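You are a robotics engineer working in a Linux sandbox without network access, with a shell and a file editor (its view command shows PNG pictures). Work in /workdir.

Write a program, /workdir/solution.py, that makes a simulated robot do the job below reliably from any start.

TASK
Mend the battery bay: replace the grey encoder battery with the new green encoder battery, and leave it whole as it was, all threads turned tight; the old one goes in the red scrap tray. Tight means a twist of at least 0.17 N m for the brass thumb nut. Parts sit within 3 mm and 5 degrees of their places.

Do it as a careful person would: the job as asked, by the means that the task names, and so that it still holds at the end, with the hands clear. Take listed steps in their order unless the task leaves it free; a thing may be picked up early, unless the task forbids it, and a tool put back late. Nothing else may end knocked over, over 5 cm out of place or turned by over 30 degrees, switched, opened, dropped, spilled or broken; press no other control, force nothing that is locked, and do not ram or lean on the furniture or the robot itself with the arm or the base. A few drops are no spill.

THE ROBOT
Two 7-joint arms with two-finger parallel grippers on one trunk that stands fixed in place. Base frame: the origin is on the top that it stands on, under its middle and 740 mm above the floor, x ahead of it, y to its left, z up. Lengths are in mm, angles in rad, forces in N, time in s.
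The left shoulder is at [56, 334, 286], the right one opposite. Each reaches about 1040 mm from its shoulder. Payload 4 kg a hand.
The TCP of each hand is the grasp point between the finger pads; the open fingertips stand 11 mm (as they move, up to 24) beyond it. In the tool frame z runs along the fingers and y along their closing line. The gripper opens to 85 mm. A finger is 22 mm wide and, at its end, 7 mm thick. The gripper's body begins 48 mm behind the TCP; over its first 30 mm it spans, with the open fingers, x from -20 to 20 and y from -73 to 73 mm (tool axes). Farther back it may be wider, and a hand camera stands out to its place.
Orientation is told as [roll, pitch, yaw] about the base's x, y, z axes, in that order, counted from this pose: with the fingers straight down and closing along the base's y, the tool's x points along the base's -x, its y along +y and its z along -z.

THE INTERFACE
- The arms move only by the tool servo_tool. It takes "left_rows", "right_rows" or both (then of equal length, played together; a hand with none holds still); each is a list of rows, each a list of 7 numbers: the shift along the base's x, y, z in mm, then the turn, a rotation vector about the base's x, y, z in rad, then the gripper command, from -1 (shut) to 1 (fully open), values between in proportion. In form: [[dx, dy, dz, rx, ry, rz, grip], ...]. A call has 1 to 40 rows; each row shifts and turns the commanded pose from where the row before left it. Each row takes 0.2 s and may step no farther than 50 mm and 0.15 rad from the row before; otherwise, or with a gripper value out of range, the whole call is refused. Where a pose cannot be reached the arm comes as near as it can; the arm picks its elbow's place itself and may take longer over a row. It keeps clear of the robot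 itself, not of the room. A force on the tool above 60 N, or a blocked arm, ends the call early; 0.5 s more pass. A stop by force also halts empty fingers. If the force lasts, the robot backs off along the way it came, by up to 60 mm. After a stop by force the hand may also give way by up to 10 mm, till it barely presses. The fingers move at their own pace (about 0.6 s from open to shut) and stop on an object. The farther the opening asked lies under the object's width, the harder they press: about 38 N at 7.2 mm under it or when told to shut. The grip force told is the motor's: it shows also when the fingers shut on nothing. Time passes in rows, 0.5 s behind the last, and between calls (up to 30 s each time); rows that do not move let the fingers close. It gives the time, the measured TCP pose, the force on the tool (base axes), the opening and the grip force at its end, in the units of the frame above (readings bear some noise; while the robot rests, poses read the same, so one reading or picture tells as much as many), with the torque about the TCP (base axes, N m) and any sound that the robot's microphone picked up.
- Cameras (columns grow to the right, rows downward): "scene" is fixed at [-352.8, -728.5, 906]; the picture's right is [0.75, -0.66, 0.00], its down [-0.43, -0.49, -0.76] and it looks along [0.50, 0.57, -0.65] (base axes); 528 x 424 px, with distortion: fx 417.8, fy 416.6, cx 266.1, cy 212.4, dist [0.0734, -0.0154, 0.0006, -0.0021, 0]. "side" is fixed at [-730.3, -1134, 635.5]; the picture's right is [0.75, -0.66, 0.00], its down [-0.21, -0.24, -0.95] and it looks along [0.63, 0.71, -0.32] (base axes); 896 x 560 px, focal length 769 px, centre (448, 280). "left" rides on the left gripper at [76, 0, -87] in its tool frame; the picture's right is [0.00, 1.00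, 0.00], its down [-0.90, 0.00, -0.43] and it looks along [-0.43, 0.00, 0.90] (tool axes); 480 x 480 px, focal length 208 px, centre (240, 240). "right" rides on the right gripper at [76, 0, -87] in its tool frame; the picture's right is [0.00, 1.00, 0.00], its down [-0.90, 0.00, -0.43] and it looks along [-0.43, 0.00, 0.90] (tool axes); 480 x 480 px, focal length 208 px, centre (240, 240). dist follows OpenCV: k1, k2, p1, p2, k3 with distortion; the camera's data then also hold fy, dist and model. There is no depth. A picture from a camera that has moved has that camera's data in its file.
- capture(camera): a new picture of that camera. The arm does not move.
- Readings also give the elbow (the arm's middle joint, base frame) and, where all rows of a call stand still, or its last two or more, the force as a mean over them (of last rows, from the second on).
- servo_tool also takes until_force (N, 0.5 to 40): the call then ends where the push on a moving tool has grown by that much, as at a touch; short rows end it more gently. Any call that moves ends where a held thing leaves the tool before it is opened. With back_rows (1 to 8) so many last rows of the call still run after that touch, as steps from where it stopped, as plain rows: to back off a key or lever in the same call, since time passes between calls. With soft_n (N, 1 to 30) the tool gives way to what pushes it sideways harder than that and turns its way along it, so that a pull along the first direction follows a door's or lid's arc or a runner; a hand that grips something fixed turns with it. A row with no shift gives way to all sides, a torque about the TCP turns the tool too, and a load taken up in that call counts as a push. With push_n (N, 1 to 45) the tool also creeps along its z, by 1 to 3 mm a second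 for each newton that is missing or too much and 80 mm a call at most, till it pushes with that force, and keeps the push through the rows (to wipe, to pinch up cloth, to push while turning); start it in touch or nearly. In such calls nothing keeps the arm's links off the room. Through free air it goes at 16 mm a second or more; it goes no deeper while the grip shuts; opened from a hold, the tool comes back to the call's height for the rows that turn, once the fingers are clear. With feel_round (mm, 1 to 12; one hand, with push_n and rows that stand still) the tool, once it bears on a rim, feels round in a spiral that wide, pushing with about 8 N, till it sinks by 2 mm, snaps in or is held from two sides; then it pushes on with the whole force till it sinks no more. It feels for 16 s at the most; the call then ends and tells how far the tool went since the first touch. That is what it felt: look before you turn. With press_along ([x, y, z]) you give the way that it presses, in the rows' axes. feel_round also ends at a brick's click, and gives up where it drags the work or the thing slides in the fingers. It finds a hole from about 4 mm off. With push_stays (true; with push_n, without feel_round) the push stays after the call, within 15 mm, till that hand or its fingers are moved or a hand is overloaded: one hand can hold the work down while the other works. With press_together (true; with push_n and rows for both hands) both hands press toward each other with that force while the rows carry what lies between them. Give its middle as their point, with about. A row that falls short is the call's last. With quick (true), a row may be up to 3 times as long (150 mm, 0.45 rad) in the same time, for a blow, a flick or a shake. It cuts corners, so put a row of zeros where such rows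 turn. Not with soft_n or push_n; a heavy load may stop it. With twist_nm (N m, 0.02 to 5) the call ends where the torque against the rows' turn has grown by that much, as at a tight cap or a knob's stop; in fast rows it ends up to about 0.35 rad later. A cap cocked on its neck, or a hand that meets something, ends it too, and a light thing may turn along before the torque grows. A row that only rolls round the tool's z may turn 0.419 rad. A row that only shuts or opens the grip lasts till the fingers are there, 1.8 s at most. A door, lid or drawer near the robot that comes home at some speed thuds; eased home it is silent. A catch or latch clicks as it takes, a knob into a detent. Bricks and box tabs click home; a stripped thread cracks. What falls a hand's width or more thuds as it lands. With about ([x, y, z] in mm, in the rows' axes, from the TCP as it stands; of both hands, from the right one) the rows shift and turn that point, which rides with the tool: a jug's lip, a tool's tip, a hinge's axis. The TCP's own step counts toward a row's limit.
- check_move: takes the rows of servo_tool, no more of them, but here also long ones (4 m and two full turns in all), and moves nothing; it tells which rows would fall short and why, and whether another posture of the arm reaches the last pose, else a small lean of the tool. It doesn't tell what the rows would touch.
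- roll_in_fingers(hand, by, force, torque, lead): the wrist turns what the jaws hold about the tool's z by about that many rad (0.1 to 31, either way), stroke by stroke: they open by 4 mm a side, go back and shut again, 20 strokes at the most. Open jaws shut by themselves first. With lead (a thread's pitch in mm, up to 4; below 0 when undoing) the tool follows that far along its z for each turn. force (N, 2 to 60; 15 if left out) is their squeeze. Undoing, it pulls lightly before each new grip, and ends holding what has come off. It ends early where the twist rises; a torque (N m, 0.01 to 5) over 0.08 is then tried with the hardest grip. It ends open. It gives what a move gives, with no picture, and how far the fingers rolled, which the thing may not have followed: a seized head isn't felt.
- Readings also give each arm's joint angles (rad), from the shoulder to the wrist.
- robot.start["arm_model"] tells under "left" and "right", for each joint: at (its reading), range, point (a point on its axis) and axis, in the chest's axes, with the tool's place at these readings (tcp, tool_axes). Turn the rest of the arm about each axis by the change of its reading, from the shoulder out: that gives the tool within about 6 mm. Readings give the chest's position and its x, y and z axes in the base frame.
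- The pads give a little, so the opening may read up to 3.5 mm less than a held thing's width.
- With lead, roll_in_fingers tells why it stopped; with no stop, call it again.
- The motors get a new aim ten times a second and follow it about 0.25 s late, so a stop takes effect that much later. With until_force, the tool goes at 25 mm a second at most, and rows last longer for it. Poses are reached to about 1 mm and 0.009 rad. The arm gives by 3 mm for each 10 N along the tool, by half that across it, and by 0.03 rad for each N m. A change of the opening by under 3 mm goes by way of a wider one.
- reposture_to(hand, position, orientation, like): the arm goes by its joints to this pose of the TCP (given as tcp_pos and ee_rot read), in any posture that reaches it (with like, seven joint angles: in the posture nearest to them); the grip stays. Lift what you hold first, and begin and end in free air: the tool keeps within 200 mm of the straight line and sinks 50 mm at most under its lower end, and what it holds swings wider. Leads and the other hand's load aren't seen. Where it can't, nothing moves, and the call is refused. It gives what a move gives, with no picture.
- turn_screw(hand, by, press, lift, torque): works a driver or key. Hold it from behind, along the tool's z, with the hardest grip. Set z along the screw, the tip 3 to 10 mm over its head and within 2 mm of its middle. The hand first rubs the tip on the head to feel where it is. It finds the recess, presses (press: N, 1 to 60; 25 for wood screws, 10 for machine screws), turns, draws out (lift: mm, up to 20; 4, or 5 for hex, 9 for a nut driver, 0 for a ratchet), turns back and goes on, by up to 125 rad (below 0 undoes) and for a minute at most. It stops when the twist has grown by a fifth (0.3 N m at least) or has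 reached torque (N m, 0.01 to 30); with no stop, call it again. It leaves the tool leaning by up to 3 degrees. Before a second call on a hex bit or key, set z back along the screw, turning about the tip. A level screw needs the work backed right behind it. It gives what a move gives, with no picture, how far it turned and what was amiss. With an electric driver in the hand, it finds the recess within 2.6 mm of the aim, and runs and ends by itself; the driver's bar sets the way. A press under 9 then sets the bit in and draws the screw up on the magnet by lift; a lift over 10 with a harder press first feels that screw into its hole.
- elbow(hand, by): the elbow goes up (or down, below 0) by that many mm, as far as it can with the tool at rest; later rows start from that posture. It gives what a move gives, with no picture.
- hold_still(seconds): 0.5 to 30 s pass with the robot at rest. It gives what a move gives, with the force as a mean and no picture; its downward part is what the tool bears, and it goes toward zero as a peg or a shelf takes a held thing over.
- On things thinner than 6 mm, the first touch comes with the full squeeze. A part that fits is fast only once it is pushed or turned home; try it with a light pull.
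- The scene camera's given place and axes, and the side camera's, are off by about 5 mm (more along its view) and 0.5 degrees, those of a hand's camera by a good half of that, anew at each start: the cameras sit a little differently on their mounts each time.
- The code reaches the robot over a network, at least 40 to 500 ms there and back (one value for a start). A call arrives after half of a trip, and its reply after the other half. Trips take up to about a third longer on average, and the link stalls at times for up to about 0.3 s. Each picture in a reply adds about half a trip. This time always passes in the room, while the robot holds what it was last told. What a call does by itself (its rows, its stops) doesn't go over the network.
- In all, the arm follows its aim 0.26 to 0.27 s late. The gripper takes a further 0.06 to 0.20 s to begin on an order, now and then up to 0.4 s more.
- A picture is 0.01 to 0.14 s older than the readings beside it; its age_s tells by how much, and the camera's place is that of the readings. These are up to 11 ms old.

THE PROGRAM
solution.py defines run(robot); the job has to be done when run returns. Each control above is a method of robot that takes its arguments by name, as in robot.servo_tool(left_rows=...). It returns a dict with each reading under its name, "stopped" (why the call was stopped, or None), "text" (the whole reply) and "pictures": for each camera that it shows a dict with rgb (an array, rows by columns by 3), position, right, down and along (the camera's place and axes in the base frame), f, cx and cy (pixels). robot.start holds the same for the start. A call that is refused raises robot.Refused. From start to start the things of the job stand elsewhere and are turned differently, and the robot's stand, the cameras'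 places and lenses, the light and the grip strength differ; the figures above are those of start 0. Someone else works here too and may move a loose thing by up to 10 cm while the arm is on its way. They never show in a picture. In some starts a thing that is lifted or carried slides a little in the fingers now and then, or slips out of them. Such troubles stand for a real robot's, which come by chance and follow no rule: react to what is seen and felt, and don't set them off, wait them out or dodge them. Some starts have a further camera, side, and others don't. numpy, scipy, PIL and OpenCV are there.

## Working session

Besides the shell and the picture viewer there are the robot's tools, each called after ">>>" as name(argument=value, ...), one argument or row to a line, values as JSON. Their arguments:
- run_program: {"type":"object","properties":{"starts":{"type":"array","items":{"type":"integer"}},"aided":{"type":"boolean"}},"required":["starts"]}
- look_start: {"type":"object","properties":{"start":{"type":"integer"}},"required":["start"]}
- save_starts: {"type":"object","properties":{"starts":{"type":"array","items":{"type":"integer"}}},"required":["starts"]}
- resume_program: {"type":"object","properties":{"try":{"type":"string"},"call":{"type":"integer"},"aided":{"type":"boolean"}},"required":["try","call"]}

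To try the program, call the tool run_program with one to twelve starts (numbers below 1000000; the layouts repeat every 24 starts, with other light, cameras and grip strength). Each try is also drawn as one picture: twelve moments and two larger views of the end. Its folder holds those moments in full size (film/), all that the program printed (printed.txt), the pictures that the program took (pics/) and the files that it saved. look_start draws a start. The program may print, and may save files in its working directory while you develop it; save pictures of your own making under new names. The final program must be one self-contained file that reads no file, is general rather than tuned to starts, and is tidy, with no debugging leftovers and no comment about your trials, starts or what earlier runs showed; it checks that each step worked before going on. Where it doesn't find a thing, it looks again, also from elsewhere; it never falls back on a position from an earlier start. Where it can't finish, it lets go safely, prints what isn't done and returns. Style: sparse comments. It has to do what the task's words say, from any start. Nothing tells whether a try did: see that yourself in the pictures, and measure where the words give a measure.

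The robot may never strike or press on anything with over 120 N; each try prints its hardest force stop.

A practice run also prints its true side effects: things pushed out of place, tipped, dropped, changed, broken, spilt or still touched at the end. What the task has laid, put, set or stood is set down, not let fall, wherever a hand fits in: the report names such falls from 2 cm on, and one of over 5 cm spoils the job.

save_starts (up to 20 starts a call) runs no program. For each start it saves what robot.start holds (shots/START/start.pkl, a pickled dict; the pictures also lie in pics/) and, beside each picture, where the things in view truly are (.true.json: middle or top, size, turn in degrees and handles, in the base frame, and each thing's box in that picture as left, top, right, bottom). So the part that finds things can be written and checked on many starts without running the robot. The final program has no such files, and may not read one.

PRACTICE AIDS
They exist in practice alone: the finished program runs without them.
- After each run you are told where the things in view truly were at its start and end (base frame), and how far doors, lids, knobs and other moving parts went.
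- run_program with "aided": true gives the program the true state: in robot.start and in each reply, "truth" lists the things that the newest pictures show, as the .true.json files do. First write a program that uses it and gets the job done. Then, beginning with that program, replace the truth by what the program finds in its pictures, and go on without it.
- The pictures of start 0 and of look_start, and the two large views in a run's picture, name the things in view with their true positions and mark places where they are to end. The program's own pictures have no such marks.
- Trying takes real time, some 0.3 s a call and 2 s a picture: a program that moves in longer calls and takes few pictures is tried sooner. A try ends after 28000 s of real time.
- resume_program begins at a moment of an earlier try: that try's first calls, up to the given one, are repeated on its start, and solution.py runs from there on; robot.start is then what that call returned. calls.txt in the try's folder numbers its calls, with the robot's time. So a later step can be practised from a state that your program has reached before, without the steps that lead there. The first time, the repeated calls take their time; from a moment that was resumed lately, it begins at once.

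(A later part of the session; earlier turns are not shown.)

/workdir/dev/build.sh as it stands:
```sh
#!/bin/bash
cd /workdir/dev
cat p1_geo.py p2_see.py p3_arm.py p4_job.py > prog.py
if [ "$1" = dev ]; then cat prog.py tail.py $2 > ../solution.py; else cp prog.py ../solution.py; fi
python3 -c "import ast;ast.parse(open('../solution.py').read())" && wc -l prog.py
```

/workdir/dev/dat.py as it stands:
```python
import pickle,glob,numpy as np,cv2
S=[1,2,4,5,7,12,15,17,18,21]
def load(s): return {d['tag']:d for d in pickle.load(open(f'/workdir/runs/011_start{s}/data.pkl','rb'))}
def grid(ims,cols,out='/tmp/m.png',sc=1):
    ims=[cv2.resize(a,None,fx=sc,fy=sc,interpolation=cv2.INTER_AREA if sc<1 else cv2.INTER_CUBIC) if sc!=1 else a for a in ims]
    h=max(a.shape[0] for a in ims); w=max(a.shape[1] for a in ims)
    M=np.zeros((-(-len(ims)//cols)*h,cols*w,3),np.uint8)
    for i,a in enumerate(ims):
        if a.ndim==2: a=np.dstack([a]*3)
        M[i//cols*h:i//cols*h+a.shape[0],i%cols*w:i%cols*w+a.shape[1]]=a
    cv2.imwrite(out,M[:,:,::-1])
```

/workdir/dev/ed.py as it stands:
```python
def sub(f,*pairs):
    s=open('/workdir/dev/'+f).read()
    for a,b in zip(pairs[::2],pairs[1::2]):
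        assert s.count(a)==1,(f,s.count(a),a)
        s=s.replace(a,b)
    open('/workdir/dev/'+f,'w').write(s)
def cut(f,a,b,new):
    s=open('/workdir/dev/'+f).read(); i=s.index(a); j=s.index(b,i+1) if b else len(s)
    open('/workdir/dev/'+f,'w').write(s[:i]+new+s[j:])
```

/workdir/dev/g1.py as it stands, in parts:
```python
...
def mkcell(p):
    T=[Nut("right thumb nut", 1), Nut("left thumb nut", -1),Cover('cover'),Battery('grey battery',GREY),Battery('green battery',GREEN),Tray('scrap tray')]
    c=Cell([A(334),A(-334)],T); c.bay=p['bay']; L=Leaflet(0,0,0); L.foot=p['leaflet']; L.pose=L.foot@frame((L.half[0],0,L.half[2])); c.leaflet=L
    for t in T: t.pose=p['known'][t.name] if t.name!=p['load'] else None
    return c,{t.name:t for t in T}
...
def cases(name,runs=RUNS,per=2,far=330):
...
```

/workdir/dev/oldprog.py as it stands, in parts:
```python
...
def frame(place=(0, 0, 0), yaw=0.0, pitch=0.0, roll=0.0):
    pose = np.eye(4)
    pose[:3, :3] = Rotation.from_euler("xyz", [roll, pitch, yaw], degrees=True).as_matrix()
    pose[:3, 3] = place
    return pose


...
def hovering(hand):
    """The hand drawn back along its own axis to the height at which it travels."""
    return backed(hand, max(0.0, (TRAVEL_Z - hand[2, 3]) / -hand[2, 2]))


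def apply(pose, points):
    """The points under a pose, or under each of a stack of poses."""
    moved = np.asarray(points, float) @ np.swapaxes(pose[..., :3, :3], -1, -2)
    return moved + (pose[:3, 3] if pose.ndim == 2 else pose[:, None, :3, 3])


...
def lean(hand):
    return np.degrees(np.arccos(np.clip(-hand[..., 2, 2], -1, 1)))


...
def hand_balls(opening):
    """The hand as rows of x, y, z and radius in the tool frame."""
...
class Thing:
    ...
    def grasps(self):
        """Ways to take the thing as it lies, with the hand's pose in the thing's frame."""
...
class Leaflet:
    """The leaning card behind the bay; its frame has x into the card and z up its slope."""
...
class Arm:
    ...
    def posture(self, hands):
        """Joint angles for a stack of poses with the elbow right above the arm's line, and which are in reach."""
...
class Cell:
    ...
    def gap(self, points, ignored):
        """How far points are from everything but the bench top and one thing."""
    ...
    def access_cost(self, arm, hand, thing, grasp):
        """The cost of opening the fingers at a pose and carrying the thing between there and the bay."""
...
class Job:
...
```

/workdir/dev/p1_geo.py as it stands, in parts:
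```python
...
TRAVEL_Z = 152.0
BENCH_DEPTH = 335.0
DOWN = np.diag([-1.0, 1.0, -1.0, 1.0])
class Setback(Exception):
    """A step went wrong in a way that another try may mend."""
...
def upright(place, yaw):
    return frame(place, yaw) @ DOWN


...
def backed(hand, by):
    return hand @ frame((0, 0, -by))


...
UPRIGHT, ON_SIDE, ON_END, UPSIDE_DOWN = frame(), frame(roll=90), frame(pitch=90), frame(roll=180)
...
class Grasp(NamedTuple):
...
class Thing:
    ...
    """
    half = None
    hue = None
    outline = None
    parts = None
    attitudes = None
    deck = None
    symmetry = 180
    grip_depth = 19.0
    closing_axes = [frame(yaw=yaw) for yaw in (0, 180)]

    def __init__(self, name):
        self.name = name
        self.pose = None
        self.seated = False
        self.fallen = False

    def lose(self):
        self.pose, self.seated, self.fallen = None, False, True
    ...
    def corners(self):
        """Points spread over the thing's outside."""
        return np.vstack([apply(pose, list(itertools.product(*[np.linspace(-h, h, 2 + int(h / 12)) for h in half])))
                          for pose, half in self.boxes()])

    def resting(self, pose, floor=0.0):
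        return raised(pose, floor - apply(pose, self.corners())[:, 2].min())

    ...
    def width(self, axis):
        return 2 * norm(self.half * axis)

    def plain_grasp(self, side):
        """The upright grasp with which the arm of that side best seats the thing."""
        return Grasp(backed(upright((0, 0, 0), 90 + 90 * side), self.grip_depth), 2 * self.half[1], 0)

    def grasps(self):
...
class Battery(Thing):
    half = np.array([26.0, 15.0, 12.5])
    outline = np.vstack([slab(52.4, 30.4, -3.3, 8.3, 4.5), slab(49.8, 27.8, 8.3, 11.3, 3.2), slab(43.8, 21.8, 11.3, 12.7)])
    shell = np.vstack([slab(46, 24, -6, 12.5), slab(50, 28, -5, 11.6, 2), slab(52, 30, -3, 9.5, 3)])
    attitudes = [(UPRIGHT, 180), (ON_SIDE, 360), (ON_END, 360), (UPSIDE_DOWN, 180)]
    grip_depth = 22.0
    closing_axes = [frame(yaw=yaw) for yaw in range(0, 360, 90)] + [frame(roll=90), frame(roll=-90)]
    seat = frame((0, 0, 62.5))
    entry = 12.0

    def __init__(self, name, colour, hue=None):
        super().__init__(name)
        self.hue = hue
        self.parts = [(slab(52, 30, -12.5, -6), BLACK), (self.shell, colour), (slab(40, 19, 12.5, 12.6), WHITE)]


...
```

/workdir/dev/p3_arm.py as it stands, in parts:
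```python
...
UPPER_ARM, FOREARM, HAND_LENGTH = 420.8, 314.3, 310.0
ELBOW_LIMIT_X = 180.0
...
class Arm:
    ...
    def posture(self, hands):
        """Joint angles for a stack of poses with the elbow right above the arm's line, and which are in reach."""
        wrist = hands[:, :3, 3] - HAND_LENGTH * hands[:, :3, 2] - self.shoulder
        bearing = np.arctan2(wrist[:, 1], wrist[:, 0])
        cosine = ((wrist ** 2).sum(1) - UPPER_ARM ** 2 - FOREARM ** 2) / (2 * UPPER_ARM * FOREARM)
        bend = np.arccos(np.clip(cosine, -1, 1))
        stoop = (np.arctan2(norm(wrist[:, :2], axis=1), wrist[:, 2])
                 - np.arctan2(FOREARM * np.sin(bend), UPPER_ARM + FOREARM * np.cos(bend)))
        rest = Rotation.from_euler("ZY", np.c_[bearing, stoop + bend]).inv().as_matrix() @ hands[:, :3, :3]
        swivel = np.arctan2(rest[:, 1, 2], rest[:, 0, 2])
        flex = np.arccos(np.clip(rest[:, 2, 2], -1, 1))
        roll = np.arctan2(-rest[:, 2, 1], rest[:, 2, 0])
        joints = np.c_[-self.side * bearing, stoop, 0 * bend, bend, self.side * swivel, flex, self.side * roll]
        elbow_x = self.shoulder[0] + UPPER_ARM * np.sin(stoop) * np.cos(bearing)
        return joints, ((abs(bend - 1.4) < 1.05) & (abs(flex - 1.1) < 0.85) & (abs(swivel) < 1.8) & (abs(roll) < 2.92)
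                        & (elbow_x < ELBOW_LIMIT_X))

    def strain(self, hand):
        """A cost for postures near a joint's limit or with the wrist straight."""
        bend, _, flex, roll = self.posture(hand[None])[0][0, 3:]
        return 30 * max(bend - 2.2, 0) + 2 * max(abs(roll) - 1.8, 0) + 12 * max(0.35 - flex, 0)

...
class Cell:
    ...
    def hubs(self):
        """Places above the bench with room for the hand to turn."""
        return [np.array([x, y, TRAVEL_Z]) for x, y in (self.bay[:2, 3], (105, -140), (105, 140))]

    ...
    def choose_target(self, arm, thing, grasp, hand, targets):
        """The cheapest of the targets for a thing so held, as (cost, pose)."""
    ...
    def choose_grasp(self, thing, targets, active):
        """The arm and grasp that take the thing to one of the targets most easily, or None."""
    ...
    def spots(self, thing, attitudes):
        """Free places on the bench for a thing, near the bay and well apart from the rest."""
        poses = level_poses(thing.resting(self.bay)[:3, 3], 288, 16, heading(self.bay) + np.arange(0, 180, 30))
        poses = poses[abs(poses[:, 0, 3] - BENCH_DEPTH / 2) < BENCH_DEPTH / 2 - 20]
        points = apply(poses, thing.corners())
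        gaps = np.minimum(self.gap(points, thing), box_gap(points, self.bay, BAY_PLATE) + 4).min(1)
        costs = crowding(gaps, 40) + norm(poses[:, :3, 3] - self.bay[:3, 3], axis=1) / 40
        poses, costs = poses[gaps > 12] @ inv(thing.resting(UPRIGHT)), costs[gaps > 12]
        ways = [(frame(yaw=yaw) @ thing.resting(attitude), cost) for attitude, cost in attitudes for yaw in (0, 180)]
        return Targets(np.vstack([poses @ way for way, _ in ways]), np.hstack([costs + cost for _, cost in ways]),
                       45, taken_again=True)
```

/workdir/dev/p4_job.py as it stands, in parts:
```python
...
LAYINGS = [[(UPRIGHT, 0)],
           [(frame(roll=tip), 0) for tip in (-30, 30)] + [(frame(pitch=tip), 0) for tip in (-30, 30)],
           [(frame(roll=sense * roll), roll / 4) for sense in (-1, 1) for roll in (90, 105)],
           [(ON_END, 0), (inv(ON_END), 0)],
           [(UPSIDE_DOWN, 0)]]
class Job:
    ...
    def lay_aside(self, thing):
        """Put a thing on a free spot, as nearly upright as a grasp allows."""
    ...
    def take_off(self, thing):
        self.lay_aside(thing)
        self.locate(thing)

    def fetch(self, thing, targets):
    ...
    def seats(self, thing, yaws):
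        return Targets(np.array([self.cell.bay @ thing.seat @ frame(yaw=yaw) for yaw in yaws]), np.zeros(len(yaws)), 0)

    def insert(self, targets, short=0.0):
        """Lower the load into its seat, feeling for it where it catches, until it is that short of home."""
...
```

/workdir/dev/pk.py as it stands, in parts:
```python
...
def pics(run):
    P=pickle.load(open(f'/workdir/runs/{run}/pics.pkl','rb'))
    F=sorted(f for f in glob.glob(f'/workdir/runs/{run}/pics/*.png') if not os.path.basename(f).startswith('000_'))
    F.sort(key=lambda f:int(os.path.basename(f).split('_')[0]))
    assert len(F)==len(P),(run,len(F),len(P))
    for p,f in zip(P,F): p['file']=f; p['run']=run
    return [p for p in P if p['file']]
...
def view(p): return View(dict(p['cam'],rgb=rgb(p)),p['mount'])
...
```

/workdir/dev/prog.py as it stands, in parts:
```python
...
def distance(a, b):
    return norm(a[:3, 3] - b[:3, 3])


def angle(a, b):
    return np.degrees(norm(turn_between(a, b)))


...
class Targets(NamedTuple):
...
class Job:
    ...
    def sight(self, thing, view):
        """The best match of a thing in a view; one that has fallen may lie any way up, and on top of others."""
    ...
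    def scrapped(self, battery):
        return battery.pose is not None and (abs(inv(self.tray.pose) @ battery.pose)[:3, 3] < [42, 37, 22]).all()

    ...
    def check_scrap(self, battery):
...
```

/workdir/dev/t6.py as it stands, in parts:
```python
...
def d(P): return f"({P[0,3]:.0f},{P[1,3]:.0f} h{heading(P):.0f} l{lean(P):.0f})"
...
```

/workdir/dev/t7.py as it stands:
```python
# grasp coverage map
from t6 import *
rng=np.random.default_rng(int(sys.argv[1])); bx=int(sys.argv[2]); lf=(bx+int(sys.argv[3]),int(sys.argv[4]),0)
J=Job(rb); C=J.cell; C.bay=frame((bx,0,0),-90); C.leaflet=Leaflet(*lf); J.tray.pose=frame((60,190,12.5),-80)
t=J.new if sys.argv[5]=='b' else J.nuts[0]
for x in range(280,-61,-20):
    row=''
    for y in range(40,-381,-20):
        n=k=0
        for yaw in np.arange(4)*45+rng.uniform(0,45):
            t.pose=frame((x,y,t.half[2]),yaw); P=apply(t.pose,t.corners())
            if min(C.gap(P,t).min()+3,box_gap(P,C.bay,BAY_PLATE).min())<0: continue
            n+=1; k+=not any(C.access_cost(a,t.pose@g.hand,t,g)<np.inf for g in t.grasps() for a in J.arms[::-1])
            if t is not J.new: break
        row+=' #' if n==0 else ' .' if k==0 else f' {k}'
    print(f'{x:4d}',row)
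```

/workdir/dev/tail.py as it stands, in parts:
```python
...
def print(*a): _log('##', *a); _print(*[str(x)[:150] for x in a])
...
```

```bash
cd /workdir/dev; cat > t8.py <<'E'
from t6 import *
import oldprog as O
for M in (O,sys.modules['prog']):
  for bx,g,gy in ((165,(52,-230),96),(115,(43,-249),6),(115,(7,-244),-95)):
    J=M.Job(rb); C=J.cell; C.bay=frame((bx,0,0),-90); C.leaflet=M.Leaflet(bx+80,0,0); t=J.new; t.pose=frame((*g,12.5),gy); a=J.arms[1]
    for gr in t.grasps():
        h=t.pose@gr.hand; b=hand_balls(gr.width+13); gp=C.gap(apply(h,b[:,:3]),t)-b[:,3]
        if gp.min()>-2 and lean(h)<35:
            q,ok=a.posture(np.array([h,hovering(h)])); print(M.__name__,g,d(h),int(gr.width),q[0].round(2),ok,gp.min().round(1),np.round(C.access_cost(a,h,t,gr),1))
E
python3 t8.py
```

```text
oldprog (52, -230) (51,-217 h96 l30) 30 [ 1.64  0.74  0.    2.04 -0.5  -0.18  0.35] [ True  True] 27.3 7.7
oldprog (52, -230) (51,-224 h-84 l15) 30 [1.61 0.76 0.   1.75 0.1  0.37 2.91] [ True False] 42.3 inf
oldprog (52, -230) (51,-217 h-84 l30) 30 [ 1.64  0.74  0.    2.04 -0.5  -0.18 -2.79] [ True  True] 27.4 9.5
oldprog (43, -249) (42,-236 h96 l30) 52 [ 1.65  0.76  0.    1.98 -0.72 -0.14  0.55] [ True  True] 9.7 11.8
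oldprog (43, -249) (42,-243 h-84 l15) 52 [1.62 0.79 0.   1.68 0.1  0.41 2.9 ] [ True False] 24.7 inf
oldprog (43, -249) (42,-236 h-84 l30) 52 [ 1.65  0.76  0.    1.98 -0.72 -0.14 -2.59] [ True  True] 31.8 9.5
oldprog (7, -244) (8,-238 h-95 l15) 30 [1.66 0.78 0.   1.7  0.   0.4  3.13] [False False] 27.8 inf
oldprog (7, -244) (8,-231 h-95 l30) 30 [ 1.66  0.75  0.    1.99 -0.03 -0.13 -3.12] [False False] 27.2 inf
oldprog (7, -244) (-6,-243 h-5 l30) 52 [1.95 1.02 0.   1.24 0.56 1.11 0.97] [ True  True] 2.9 8.4
oldprog (7, -244) (8,-238 h85 l15) 30 [ 1.66  0.78  0.    1.7   0.    0.4  -0.01] [ True  True] -0.2 inf
oldprog (7, -244) (8,-231 h85 l30) 30 [ 1.66  0.75  0.    1.99 -0.03 -0.13  0.02] [ True  True] 27.2 10.5
oldprog (7, -244) (-6,-243 h175 l30) 52 [ 1.95  1.02  0.    1.24  0.56  1.11 -2.17] [ True  True] 2.9 9.1
prog (52, -230) (51,-219 h96 l30) 30 [ 1.63  0.75  0.    2.04  2.66  0.18 -2.81] [False False] 25.1 inf
prog (52, -230) (51,-224 h-84 l15) 30 [1.61 0.77 0.   1.75 0.1  0.36 2.91] [ True False] 41.8 inf
prog (52, -230) (51,-219 h-84 l30) 30 [1.63 0.75 0.   2.04 2.66 0.18 0.33] [False False] 28.2 inf
prog (43, -249) (42,-238 h96 l30) 52 [ 1.65  0.77  0.    1.97  2.44  0.15 -2.61] [False False] 7.6 inf
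prog (43, -249) (42,-243 h-84 l15) 52 [1.62 0.79 0.   1.68 0.1  0.41 2.9 ] [ True False] 24.1 inf
prog (43, -249) (42,-238 h-84 l30) 52 [1.65 0.77 0.   1.97 2.44 0.15 0.53] [False False] 29.8 inf
prog (7, -244) (7,-238 h-95 l15) 30 [1.66 0.79 0.   1.7  0.   0.4  3.13] [False False] 27.3 inf
prog (7, -244) (8,-233 h-95 l30) 30 [1.66 0.76 0.   1.99 3.12 0.13 0.02] [False False] 28.1 inf
prog (7, -244) (-4,-243 h-5 l30) 52 [1.94 1.03 0.   1.24 0.57 1.1  0.96] [ True  True] 1.3 10.4
prog (7, -244) (7,-238 h85 l15) 30 [ 1.66  0.79  0.    1.7   0.    0.4  -0.01] [ True  True] -0.5 inf
prog (7, -244) (8,-233 h85 l30) 30 [ 1.66  0.76  0.    1.99  3.12  0.13 -3.12] [False False] 26.1 inf
prog (7, -244) (-4,-243 h175 l30) 52 [ 1.94  1.03  0.    1.24  0.57  1.1  -2.18] [ True  True] 1.3 11.1
```

```bash
cd /workdir/dev; cat > /tmp/e.py <<'E'
import sys; sys.path.insert(0,'/workdir/dev')
from ed import *
cut('p3_arm.py','        swivel = np.arctan2(rest','    def strain','''        forward, sideways = rest[:, 0, 2], rest[:, 1, 2]
        swivel = np.arctan2(sideways, forward) * (forward > 0.2)
        rest = Rotation.from_euler("Z", -swivel[:, None]).as_matrix() @ rest
        flex, roll = np.arctan2(rest[:, 0, 2], rest[:, 2, 2]), np.arctan2(rest[:, 1, 0], rest[:, 1, 1])
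        joints = np.c_[-self.side * bearing, stoop, 0 * bend, bend, self.side * swivel, flex, self.side * roll]
        # A hand that leans sideways on a straight wrist throws the elbow out.
        steady = (forward > 0.2) | (abs(sideways) < 0.15)
        clear = self.shoulder[0] + UPPER_ARM * np.sin(stoop) * np.cos(bearing) < ELBOW_LIMIT_X
        return joints, (abs(bend - 1.4) < 1.05) & (abs(flex) < 1.95) & (abs(roll) < 2.92) & steady & clear

''')
E
python3 /tmp/e.py; ./build.sh dev; export OMP_NUM_THREADS=1; (python3 t6.py > /tmp/a.txt 2>&1 & timeout 500 python3 t7.py 0 115 75 -60 b > /tmp/b.txt 2>&1; wait); sed 's/ N(.*grey[^)]*)//' /tmp/a.txt; tail -13 /tmp/b.txt; python3 -c "
import pickle;s=pickle.load(open('/workdir/shots/0/start.pkl','rb'));print(s['arm_model']['left']['range'])"
```

```text
1410 prog.py
1 115.0 [7.0, -244.0] -95.0 green:NONE green:l(7,-238 h-95 l15)>(158,-173 h-30 l15) green:l(163,-176 h-120 l0)>h180 cover:l>h-90 right:l>h-120 left :l>h-0 9s
2 115.0 [51.0, -114.0] 137.0 green:l(51,-114 h-133 l0)>h-0 cover:r>h90 right:l>h-120 left :l>h-120 3s
4 115.0 [88.0, -133.0] 97.0 green:l(88,-133 h-173 l0)>h-0 cover:l>h-90 right:l>h-120 left :l>h-90 3s
5 165.0 [52.0, -230.0] 96.0 green:NONE green:l(51,-224 h-84 l15)>(165,-218 h-90 l15) green:l(165,-224 h-90 l0)>h90 cover:l>h-90 right:l>h-120 left :l>h-0 4s
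7 115.0 [43.0, -249.0] 6.0 green:NONE green:l(42,-243 h-84 l15)>(32,-187 h-60 l15) green:l(35,-192 h-60 l0)>h-180 cover:l>h-90 right:l>h-120 left :l>h-120 7s
12 115.0 [168.0, -117.0] 9.0 green:l(168,-117 h-81 l0)>h-180 cover:l>h-90 right:l>h-120 left :l>h-120 3s
15 165.0 [80.0, -93.0] -160.0 green:NONE green:l(75,-95 h-160 l15)>(32,-115 h-150 l15) green:l(37,-112 h-150 l0)>h-90 cover:l>h-90 right:l>h-120 left :l>h-120 6s
17 115.0 [122.0, -191.0] -116.0 green:l(122,-191 h-26 l0)>h0 cover:r>h90 right:l>h-120 left :l>h-120 4s
18 165.0 [109.0, -195.0] 143.0 green:l(109,-195 h143 l0)>h-90 cover:l>h-90 right:l>h-120 left :l>h-120 4s
21 115.0 [189.0, -48.0] -89.0 green:r(189,-48 h1 l0)>h-0 cover:l>h-90 right:l>h-120 left :l>h-0 4s
 180  # # # # # # # # # # # # # # # # # # 3 4 3 4
 160  # # # # # # # # . . . . . . 2 1 2 3 4 4 4 4
 140  # # # # # # # # . . . . . . . . 2 3 4 4 4 4
 120  # # # # # # # # . . . . . . . 2 2 # # # 1 4
 100  # # # # # # # # . . . . . . . . . # # # # 1
  80  # # # # # # # # . . . . . . . . # # # # # #
  60  # # # # # # # # . . . . . . . . # # # # # #
  40  # # # # # # # . . . . . . . . . # # # # # #
  20  # # # # # # . . . . . . . . . . # # # # # #
   0  # # # # # # . . . . . . . . . . . # # # # 1
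 -20  # # # # # # 2 . . . . . . . . . . # # # # 2
 -40  # # # # # 1 . . . . . . . . . . . . . 1 2 4
 -60  . # # # 1 2 . . . . . . . . . . . . . . 2 2
[[-3.05433, 3.05433], [-2.19911, 2.19911], [-3.05433, 3.05433], [0.03491, 2.53073], [-3.05433, 3.05433], [-2.04204, 2.04204], [-3.05433, 3.05433]]
```

```bash
cd /workdir/dev; sed -i 's/np.arctan2(rest\[:, 1, 0\], rest\[:, 1, 1\])/np.arctan2(-rest[:, 1, 0], -rest[:, 1, 1])/' p3_arm.py; ./build.sh dev; export OMP_NUM_THREADS=1; (python3 t6.py > /tmp/a.txt 2>&1 & timeout 500 python3 t7.py 0 115 75 -60 b > /tmp/b.txt 2>&1; wait); sed 's/ N(.*grey[^)]*)//' /tmp/a.txt; tail -13 /tmp/b.txt
```

```text
1410 prog.py
1 115.0 [7.0, -244.0] -95.0 green:NONE green:l(8,-233 h85 l30)>(72,-192 h-180 l30) green:NONE green:l(83,-192 h-180 l0)>(115,-208 h-150 l0) green:l(115,-208 h-60 l0)>h-180 cover:l>h90 right:l>h-0 left :l>h-0 11s
2 115.0 [51.0, -114.0] 137.0 green:l(51,-114 h47 l0)>h-180 cover:r>h-90 right:l>h-0 left :l>h-150 3s
4 115.0 [88.0, -133.0] 97.0 green:l(88,-133 h-173 l0)>h-0 cover:r>h-90 right:l>h180 left :l>h-0 3s
5 165.0 [52.0, -230.0] 96.0 green:NONE green:l(51,-219 h96 l30)>(155,-218 h150 l30) green:l(165,-224 h-30 l0)>h90 cover:l>h90 right:l>h90 left :l>h90 4s
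7 115.0 [43.0, -249.0] 6.0 green:NONE green:l(42,-238 h96 l30)>(105,-202 h150 l30) green:l(115,-208 h150 l0)>h0 cover:l>h90 right:l>h-0 left :l>h-0 4s
12 115.0 [168.0, -117.0] 9.0 green:l(168,-117 h99 l0)>h-0 cover:l>h90 right:l>h-0 left :l>h-0 3s
15 165.0 [80.0, -93.0] -160.0 green:NONE green:l(75,-95 h20 l15)>(32,-115 h30 l15) green:l(37,-112 h30 l0)>h90 cover:l>h90 right:l>h90 left :l>h150 4s
17 115.0 [122.0, -191.0] -116.0 green:l(122,-191 h-26 l0)>h0 cover:l>h90 right:l>h-0 left :l>h90 3s
18 165.0 [109.0, -195.0] 143.0 green:l(109,-195 h-37 l0)>h90 cover:l>h90 right:l>h90 left :l>h90 3s
21 115.0 [189.0, -48.0] -89.0 green:r(189,-48 h1 l0)>h-0 cover:l>h90 right:l>h-0 left :l>h-0 3s
 180  # # # # # # # # # # # # # # # # # # 3 4 3 4
 160  # # # # # # # # . . . . . . 2 1 2 3 4 4 4 4
 140  # # # # # # # # . . . . . . . . 2 3 4 4 4 4
 120  # # # # # # # # . . . . . . . 2 2 # # # 1 4
 100  # # # # # # # # . . . . . . . . . # # # # 1
  80  # # # # # # # # . . . . . . . . # # # # # #
  60  # # # # # # # # . . . . . . . 1 # # # # # #
  40  # # # # # # # . . . . . . . . 1 # # # # # #
  20  # # # # # # . . . . . . . . . . # # # # # #
   0  # # # # # # . . . . . . . . . . . # # # # 1
 -20  # # # # # # . . . . . . . . . . . # # # # 2
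 -40  # # # # # 1 . . . . . . . . . . . . . 1 2 4
 -60  . # # # 1 2 . . . . . . . . . . . . . . . 1
```

```bash
cd /workdir/dev; cat > /tmp/e.py <<'E'
import sys; sys.path.insert(0,'/workdir/dev')
from ed import *
sub('p1_geo.py','''        return Grasp(backed(upright((0, 0, 0), 90 + 90 * side), self.grip_depth), 2 * self.half[1], 0)
''','''        hand = backed(upright((0, 0, 0), 90 + self.plain_turn * side), self.grip_depth)
        return Grasp(hand, self.width(hand[:3, 1]), 0)
''','    grip_depth = 19.0\n','    grip_depth = 19.0\n    plain_turn = 90\n','    grip_depth = 22.0\n','    grip_depth = 22.0\n    plain_turn = 0\n')
E
python3 /tmp/e.py; ./build.sh dev; cat > t9.py <<'E'
from t6 import *
rng=np.random.default_rng(int(sys.argv[1])); n=0
while n<int(sys.argv[2]):
    bx=rng.choice([115,165]); J=Job(rb); C=J.cell; C.bay=frame((bx,0,0),-90); C.leaflet=Leaflet(bx+rng.uniform(70,105),rng.uniform(-100,100),0)
    J.tray.pose=frame((60,190,12.5),-80); arm=J.arms[1]; t=J.new; t.pose=frame((90,-150,12.5))
    for o in J.nuts+[J.cover]:
        o.seated=False; o.pose=C.choose_target(arm,o,o.plain_grasp(1),upright((0,0,0),180),C.spots(o,LAYINGS[0]))[1]
    k=rng.integers(3); top=rng.random()<.2
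    pl=np.r_[bx+rng.uniform(-20,20),rng.uniform(-25,25),50] if top else np.r_[rng.uniform(-20,220),rng.uniform(-260,-90),0]
    t.pose=t.resting(frame(pl,rng.uniform(0,360))@[ON_SIDE,ON_END,UPSIDE_DOWN][k],pl[2])
    if C.gap(apply(t.pose,t.corners()),t).min()<-1: continue
    n+=1; out=[]; t0=time.time()
    for hop in range(5):
        if C.choose_grasp(t,J.seats(t,[0]),arm): out.append('SEAT'); break
        for i,A in enumerate(LAYINGS):
            S=C.spots(t,A); p=C.choose_grasp(t,S,arm)
            if p: break
        else: out.append('STUCK'); break
        arm,g=p; P=C.choose_target(arm,t,g,t.pose@g.hand,S)[1]; out.append(f'{arm.name[0]}{d(t.pose@g.hand)}>{i}{d(P@g.hand)}')
        up=P[2,:3]; j=abs(up).argmax(); v=P[:3,j]*np.sign(up[j]); R=np.eye(4); R[:3,:3]=Rotation.align_vectors([[0,0,1]],[v])[0].as_matrix()@P[:3,:3]; R[:3,3]=P[:3,3]; t.pose=t.resting(R)
    print(bx,'SEU'[k],pl.round(),*out,f'{time.time()-t0:.0f}s',flush=True)
E
export OMP_NUM_THREADS=1; (timeout 500 python3 t9.py 0 14 > /tmp/a.txt 2>&1 & timeout 500 python3 t9.py 1 14 > /tmp/b.txt 2>&1; wait); cat /tmp/a.txt /tmp/b.txt | cut -c1-190
```

```text
1413 prog.py
165 E [178.  21.  50.] l(165,11 h38 l45)>0(85,-128 h-180 l45) SEAT 1s
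165 U [ -19. -114.    0.] l(-35,-117 h12 l45)>3(69,-144 h-180 l45) l(91,-144 h0 l15)>1(69,-144 h0 l45) SEAT 4s
165 U [  52. -188.    0.] l(37,-191 h-170 l45)>3(85,-128 h0 l45) l(107,-128 h0 l15)>1(85,-128 h0 l45) SEAT 4s
115 S [ 72. -90.   0.] l(71,-96 h83 l15)>1(83,-144 h-180 l45) SEAT 1s
115 S [  66. -163.    0.] l(71,-160 h26 l15)>1(83,-160 h0 l45) SEAT 2s
165 E [  35. -154.    0.] l(39,-151 h30 l15)>1(69,-144 h0 l45) SEAT 2s
115 U [  -6. -203.    0.] l(-15,-196 h144 l30)>2(83,-144 h0 l45) l(105,-144 h0 l15)>1(83,-144 h0 l45) SEAT 3s
165 E [161. -15.  50.] l(166,-12 h33 l15)>1(85,-144 h0 l45) SEAT 2s
165 E [183.  -7.  50.] l(187,-3 h38 l15)>1(69,-160 h0 l45) SEAT 3s
165 E [ 100. -188.    0.] l(100,-188 h133 l0)>3(117,-144 h-180 l0) l(101,-144 h-180 l45)>2(85,-144 h0 l45) l(101,-138 h90 l15)>1(101,-144 h0 l45) SEAT 6s
115 U [  99. -170.    0.] l(89,-172 h-167 l30)>2(83,-144 h0 l45) l(105,-144 h0 l15)>1(83,-144 h0 l45) SEAT 3s
115 E [   8. -136.    0.] l(13,-139 h-26 l15)>1(99,-144 h0 l45) SEAT 2s
115 E [124.   6.  50.] l(130,7 h10 l15)>1(67,-144 h0 l45) SEAT 3s
165 S [ 115. -216.    0.] l(121,-216 h-3 l15)>1(85,-144 h0 l45) SEAT 1s
115 E [ 109. -204.    0.] l(109,-204 h-166 l0)>3(115,-144 h-150 l0) l(120,-154 h120 l30)>1(120,-144 h-180 l30) SEAT 3s
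115 S [ 154. -168.    0.] l(160,-167 h10 l15)>1(67,-144 h0 l45) SEAT 1s
165 S [170.  14.  50.] l(166,18 h131 l15)>1(101,-144 h0 l45) SEAT 2s
165 U [  -5. -151.    0.] l(-14,-158 h37 l30)>2(85,-144 h-180 l45) l(107,-144 h0 l15)>1(85,-144 h0 l45) SEAT 4s
115 E [ 103. -132.    0.] l(106,-127 h53 l15)>1(99,-144 h0 l45) SEAT 2s
165 U [177. -15.  50.] r(172,-6 h-61 l30)>2(165,160 h-180 l45) r(181,160 h-90 l0)>2(181,144 h-90 l0) r(181,144 h-90 l0)>2(181,144 h-90 l0) r(181,144 h-90 l0)>2(181,144 h-90 l0) r(181,144 h-9
165 S [ 121. -256.    0.] l(124,-251 h-118 l15)>2(72,-155 h-120 l15) l(64,-157 h150 l15)>1(85,-144 h0 l45) SEAT 3s
115 U [  39. -129.    0.] l(50,-132 h-14 l30)>2(67,-144 h0 l45) l(89,-144 h0 l15)>1(67,-144 h0 l45) SEAT 4s
165 U [160.  -9.  50.] r(166,5 h-111 l45)>3(165,144 h-180 l45) r(181,144 h0 l0)>3(181,144 h-90 l0) r(181,138 h-90 l15)>1(165,144 h0 l45) SEAT 10s
165 S [  81. -242.    0.] l(73,-235 h138 l30)>1(90,-144 h0 l30) SEAT 2s
165 E [ 188. -153.    0.] l(190,-158 h112 l15)>1(85,-144 h-180 l45) SEAT 2s
165 S [160.  -4.  50.] l(155,-1 h149 l15)>1(101,-144 h0 l45) SEAT 2s
165 E [  68. -184.    0.] l(64,-180 h132 l15)>1(69,-144 h0 l45) SEAT 2s
115 S [  55. -162.    0.] l(55,-162 h-10 l0)>2(115,-144 h0 l0) l(115,-144 h0 l0)>2(115,-144 h0 l0) l(115,-144 h0 l0)>2(115,-144 h0 l0) l(115,-144 h0 l0)>2(115,-144 h0 l0) l(115,-144 h0 l0)>2
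```

```bash
cd /workdir/dev; cat > /tmp/e.py <<'E'
import sys; sys.path.insert(0,'/workdir/dev')
from ed import *
cut('p3_arm.py','        return Targets(np.vstack([poses @ way',None,'''        poses, costs = np.vstack([poses @ way for way, _ in ways]), np.hstack([costs + cost for _, cost in ways])
        # A thing on its side should face along x, where the hand has room to lean and stand it up.
        return Targets(poses, costs + 30 * poses[:, 1, 2] ** 2, 45, taken_again=True)
''')
E
python3 /tmp/e.py; ./build.sh dev
export OMP_NUM_THREADS=1; timeout 500 python3 t9.py 1 14 | grep -c SEAT; cat > g6.py <<'E'
from g1 import *
import types
st=pickle.load(open('/workdir/shots/0/start.pkl','rb')); rb=types.SimpleNamespace(start=st,Refused=KeyError)
def mkjob(p):
    J=Job(rb); c,_=mkcell(p); J.cell.bay,J.cell.leaflet=c.bay,c.leaflet; J.arm=J.arms[p['hand']=='left']
    for t in J.cell.things: t.pose=p['known'][t.name]; t.seated=t is not J.tray and t.pose is not None and distance(t.pose,c.bay@t.seat)<3
    return J
if __name__=='__main__':
  for run in ['012_start4','012_start7','012_start18']:
    for p in pics(run):
        if 'leave' in p['where'] or p['where']=='scrap/look':
            J=mkjob(p); t=J.cover if 'cover' in p['where'] else J.new if 'fit' in p['where'] else J.old; m=J.sight(t,view(p)); print(run,t.name,round(m.agreement,2),round(distance(m.pose,t.pose),1),round(angle(m.pose,t.pose),1),J.scrapped(J.old))
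E
python3 g6.py; python3 -m pyflakes prog.py 2>&1 | head
```

```text
1414 prog.py
12
012_start4 grey battery 1.15 1.3 0.4 True
012_start4 green battery 0.99 0.2 0.1 True
012_start4 cover 0.67 0.8 0.4 True
012_start7 grey battery 1.16 0.9 0.1 True
012_start7 green battery 0.97 0.3 0.0 True
012_start7 cover 0.7 1.0 0.2 True
012_start18 grey battery 1.07 1.5 0.2 True
012_start18 green battery 0.96 0.9 0.5 True
012_start18 cover 0.72 0.4 0.2 True
python3.13: No module named pyflakes
```

```bash
cd /workdir/dev; export OMP_NUM_THREADS=1; timeout 500 python3 t9.py 1 14 | grep -v SEAT | cut -c1-250
```

```text
165 U [177. -15.  50.] r(172,-6 h-61 l30)>2(165,160 h-180 l45) r(181,160 h-90 l0)>2(181,144 h-90 l0) r(181,144 h-90 l0)>2(181,144 h-90 l0) r(181,144 h-90 l0)>2(181,144 h-90 l0) r(181,144 h-90 l0)>2(181,144 h-90 l0) 9s
165 U [160.  -9.  50.] r(166,5 h-111 l45)>3(165,144 h-180 l45) r(181,144 h-90 l0)>3(181,128 h-90 l0) r(181,128 h-90 l0)>3(181,128 h-90 l0) r(181,128 h-90 l0)>3(181,128 h-90 l0) r(181,128 h-90 l0)>3(181,128 h-90 l0) 15s
```

```bash
cd /workdir/dev; cat > /tmp/e.py <<'E'
import sys; sys.path.insert(0,'/workdir/dev')
from ed import *
cut('p3_arm.py','        # A thing on its side should',None,'''        # A thing on its side should face across the bench's middle, where the hand has room to lean.
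        facing = poses[:, 0, 2] * np.sign(BENCH_MIDDLE - poses[:, 0, 3])
        return Targets(poses, costs - 20 * facing ** 3, 45, taken_again=True)
''')
sub('p3_arm.py','(105, -140), (105, 140))]','(BENCH_MIDDLE, -140), (BENCH_MIDDLE, 140))]')
sub('p1_geo.py','BENCH_DEPTH = 335.0','BENCH_MIDDLE, BENCH_DEPTH = 105.0, 335.0')
E
python3 /tmp/e.py; ./build.sh dev; export OMP_NUM_THREADS=1; (timeout 500 python3 t9.py 1 20 > /tmp/a.txt 2>&1 & timeout 500 python3 t9.py 2 20 > /tmp/b.txt 2>&1; wait); cat /tmp/a.txt /tmp/b.txt | grep -c SEAT;  cat /tmp/a.txt /tmp/b.txt | grep -v SEAT | cut -c1-200
```

```text
1415 prog.py
39
115 U [ 105. -223.    0.] l(110,-220 h-144 l15)>4(102,-155 h-120 l15) l(99,-160 h60 l0)>4(99,-160 h60 l0) l(99,-160 h60 l0)>4(99,-160 h60 l0) l(99,-160 h60 l0)>4(99,-160 h60 l0) l(99,-160 h60 l0)>4(99
```

```bash
cd /workdir/dev; python3 - <<'E'
from ed import *
sub('p4_job.py','''            self.lay_aside(thing)
        raise Setback(f"the {thing.name} still''','''            self.lay_aside(thing)
            self.cell.tried.append(self.aim)
        raise Setback(f"the {thing.name} still''')
E
./build.sh dev
```

```text
1416 prog.py
```

>>> run_program(
  starts=[3,13,9,1],
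  aided=true,
)

```text
start 3: the program ran to its end; ended at 1178 s after 536 calls; force stops 0; side effects: none; picture: runs/015_start3/film.png
truly, at the start (base frame, mm): battery cover middle [115.0, 0.0, 87.0], turned -90.0 degrees; green encoder battery middle [78.0, -121.0, 13.0], turned -112.0 degrees; brass thumb nut middle [115.0, 56.0, 90.0], turned -90.0 degrees; brass thumb nut middle [115.0, -56.0, 90.0], turned -90.0 degrees; grey encoder battery middle [115.0, 0.0, 63.0], turned -90.0 degrees; red scrap tray top [11.0, 173.0, 4.0], turned -103.0 degrees; gripper leaflet middle [214.0, -690.0, 133.0], turned -90.0 degrees; carton leaflet middle [234.0, 910.0, 133.0], turned -90.0 degrees; red tape gun middle [-86.0, 644.0, 29.0], turned 10.0 degrees
truly, at the end (base frame, mm): battery cover middle [115.0, 1.0, 86.0], turned -90.0 degrees; green encoder battery middle [115.0, 0.0, 63.0], turned -90.0 degrees; brass thumb nut middle [115.0, 56.0, 90.0], turned 84.0 degrees; brass thumb nut middle [115.0, -56.0, 90.0], turned 163.0 degrees; grey encoder battery middle [13.0, 174.0, 17.0], turned -104.0 degrees; red scrap tray top [11.0, 173.0, 4.0], turned -103.0 degrees; gripper leaflet middle [214.0, -690.0, 133.0], turned -90.0 degrees; carton leaflet middle [234.0, 910.0, 133.0], turned -90.0 degrees; red tape gun middle [-86.0, 644.0, 29.0], turned 10.0 degrees
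Setback: the left thumb nut slipped out of the fingers
The battery bay is mended.

start 13: the program ran to its end; ended at 1158 s after 532 calls; force stops 0; side effects: none; picture: runs/015_start13/film.png
truly, at the start (base frame, mm): battery cover middle [115.0, 0.0, 87.0], turned -90.0 degrees; green encoder battery middle [175.0, -216.0, 13.0], turned -165.0 degrees; brass thumb nut middle [115.0, 56.0, 90.0], turned -90.0 degrees; brass thumb nut middle [115.0, -56.0, 90.0], turned -90.0 degrees; grey encoder battery middle [115.0, 0.0, 63.0], turned -90.0 degrees; red scrap tray top [71.0, 188.0, 4.0], turned -70.0 degrees; gripper leaflet middle [214.0, -690.0, 133.0], turned -90.0 degrees; carton leaflet middle [234.0, 910.0, 133.0], turned -90.0 degrees; red tape gun middle [-86.0, 644.0, 29.0], turned 10.0 degrees
truly, at the end (base frame, mm): battery cover middle [114.0, -1.0, 86.0], turned -90.0 degrees; green encoder battery middle [115.0, 0.0, 63.0], turned -90.0 degrees; brass thumb nut middle [115.0, 56.0, 90.0], turned 162.0 degrees; brass thumb nut middle [115.0, -56.0, 90.0], turned -132.0 degrees; grey encoder battery middle [73.0, 191.0, 17.0], turned -40.0 degrees; red scrap tray top [71.0, 188.0, 4.0], turned -70.0 degrees; gripper leaflet middle [214.0, -690.0, 133.0], turned -90.0 degrees; carton leaflet middle [234.0, 910.0, 133.0], turned -90.0 degrees; red tape gun middle [-86.0, 644.0, 29.0], turned 10.0 degrees
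Setback: the cover slipped out of the fingers
Setback: the cover slipped out of the fingers
Setback: the cover is not where it was
Setback: the cover is not where it was
The battery bay is mended.

start 9: the program ran to its end; ended at 1345 s after 501 calls; force stops 0; side effects: eb nut0 on the floor; picture: runs/015_start9/film.png
truly, at the start (base frame, mm): battery cover middle [115.0, 0.0, 87.0], turned -90.0 degrees; green encoder battery middle [-1.0, -202.0, 13.0], turned -115.0 degrees; brass thumb nut middle [115.0, 56.0, 90.0], turned -90.0 degrees; brass thumb nut middle [115.0, -56.0, 90.0], turned -90.0 degrees; grey encoder battery middle [115.0, 0.0, 63.0], turned -90.0 degrees; red scrap tray top [74.0, 189.0, 4.0], turned -65.0 degrees; gripper leaflet middle [214.0, -690.0, 133.0], turned -90.0 degrees; carton leaflet middle [234.0, 910.0, 133.0], turned -90.0 degrees; red tape gun middle [-86.0, 644.0, 29.0], turned 10.0 degrees
truly, at the end (base frame, mm): battery cover middle [115.0, -1.0, 87.0], turned -90.0 degrees; green encoder battery middle [115.0, 0.0, 63.0], turned -90.0 degrees; brass thumb nut middle [-591.0, -349.0, -732.0], turned 155.0 degrees; brass thumb nut middle [115.0, -56.0, 90.0], turned 156.0 degrees; grey encoder battery middle [76.0, 190.0, 17.0], turned -35.0 degrees; red scrap tray top [74.0, 189.0, 4.0], turned -65.0 degrees; gripper leaflet middle [214.0, -690.0, 133.0], turned -90.0 degrees; carton leaflet middle [234.0, 910.0, 133.0], turned -90.0 degrees; red tape gun middle [-86.0, 644.0, 29.0], turned 10.0 degrees
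Setback: the left thumb nut is not where it was
Setback: the left thumb nut is not where it was
Setback: the left thumb nut slipped out of the fingers
Setback: the left thumb nut is not where it was
Stopped: no hand fits round the left thumb nut. Not done: refit and tighten the left thumb nut; check the scrap tray.

start 1: the program ran to its end; ended at 1164 s after 517 calls; force stops 0; side effects: none; picture: runs/015_start1/film.png
truly, at the start (base frame, mm): battery cover middle [115.0, 0.0, 87.0], turned -90.0 degrees; green encoder battery middle [7.0, -244.0, 13.0], turned -95.0 degrees; brass thumb nut middle [115.0, 56.0, 90.0], turned -90.0 degrees; brass thumb nut middle [115.0, -56.0, 90.0], turned -90.0 degrees; grey encoder battery middle [115.0, 0.0, 63.0], turned -90.0 degrees; red scrap tray top [47.0, 183.0, 4.0], turned -103.0 degrees; gripper leaflet middle [214.0, -690.0, 133.0], turned -90.0 degrees; carton leaflet middle [234.0, 910.0, 133.0], turned -90.0 degrees; red tape gun middle [-86.0, 644.0, 29.0], turned 10.0 degrees
truly, at the end (base frame, mm): battery cover middle [115.0, 0.0, 86.0], turned -90.0 degrees; green encoder battery middle [115.0, 0.0, 63.0], turned -90.0 degrees; brass thumb nut middle [115.0, 56.0, 90.0], turned 131.0 degrees; brass thumb nut middle [115.0, -56.0, 90.0], turned 134.0 degrees; grey encoder battery middle [46.0, 180.0, 17.0], turned -103.0 degrees; red scrap tray top [47.0, 183.0, 4.0], turned -103.0 degrees; gripper leaflet middle [214.0, -690.0, 133.0], turned -90.0 degrees; carton leaflet middle [234.0, 910.0, 133.0], turned -90.0 degrees; red tape gun middle [-86.0, 644.0, 29.0], turned 10.0 degrees
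Setback: the green battery is not where it was
Setback: the green battery is not where it was
The battery bay is mended.
```

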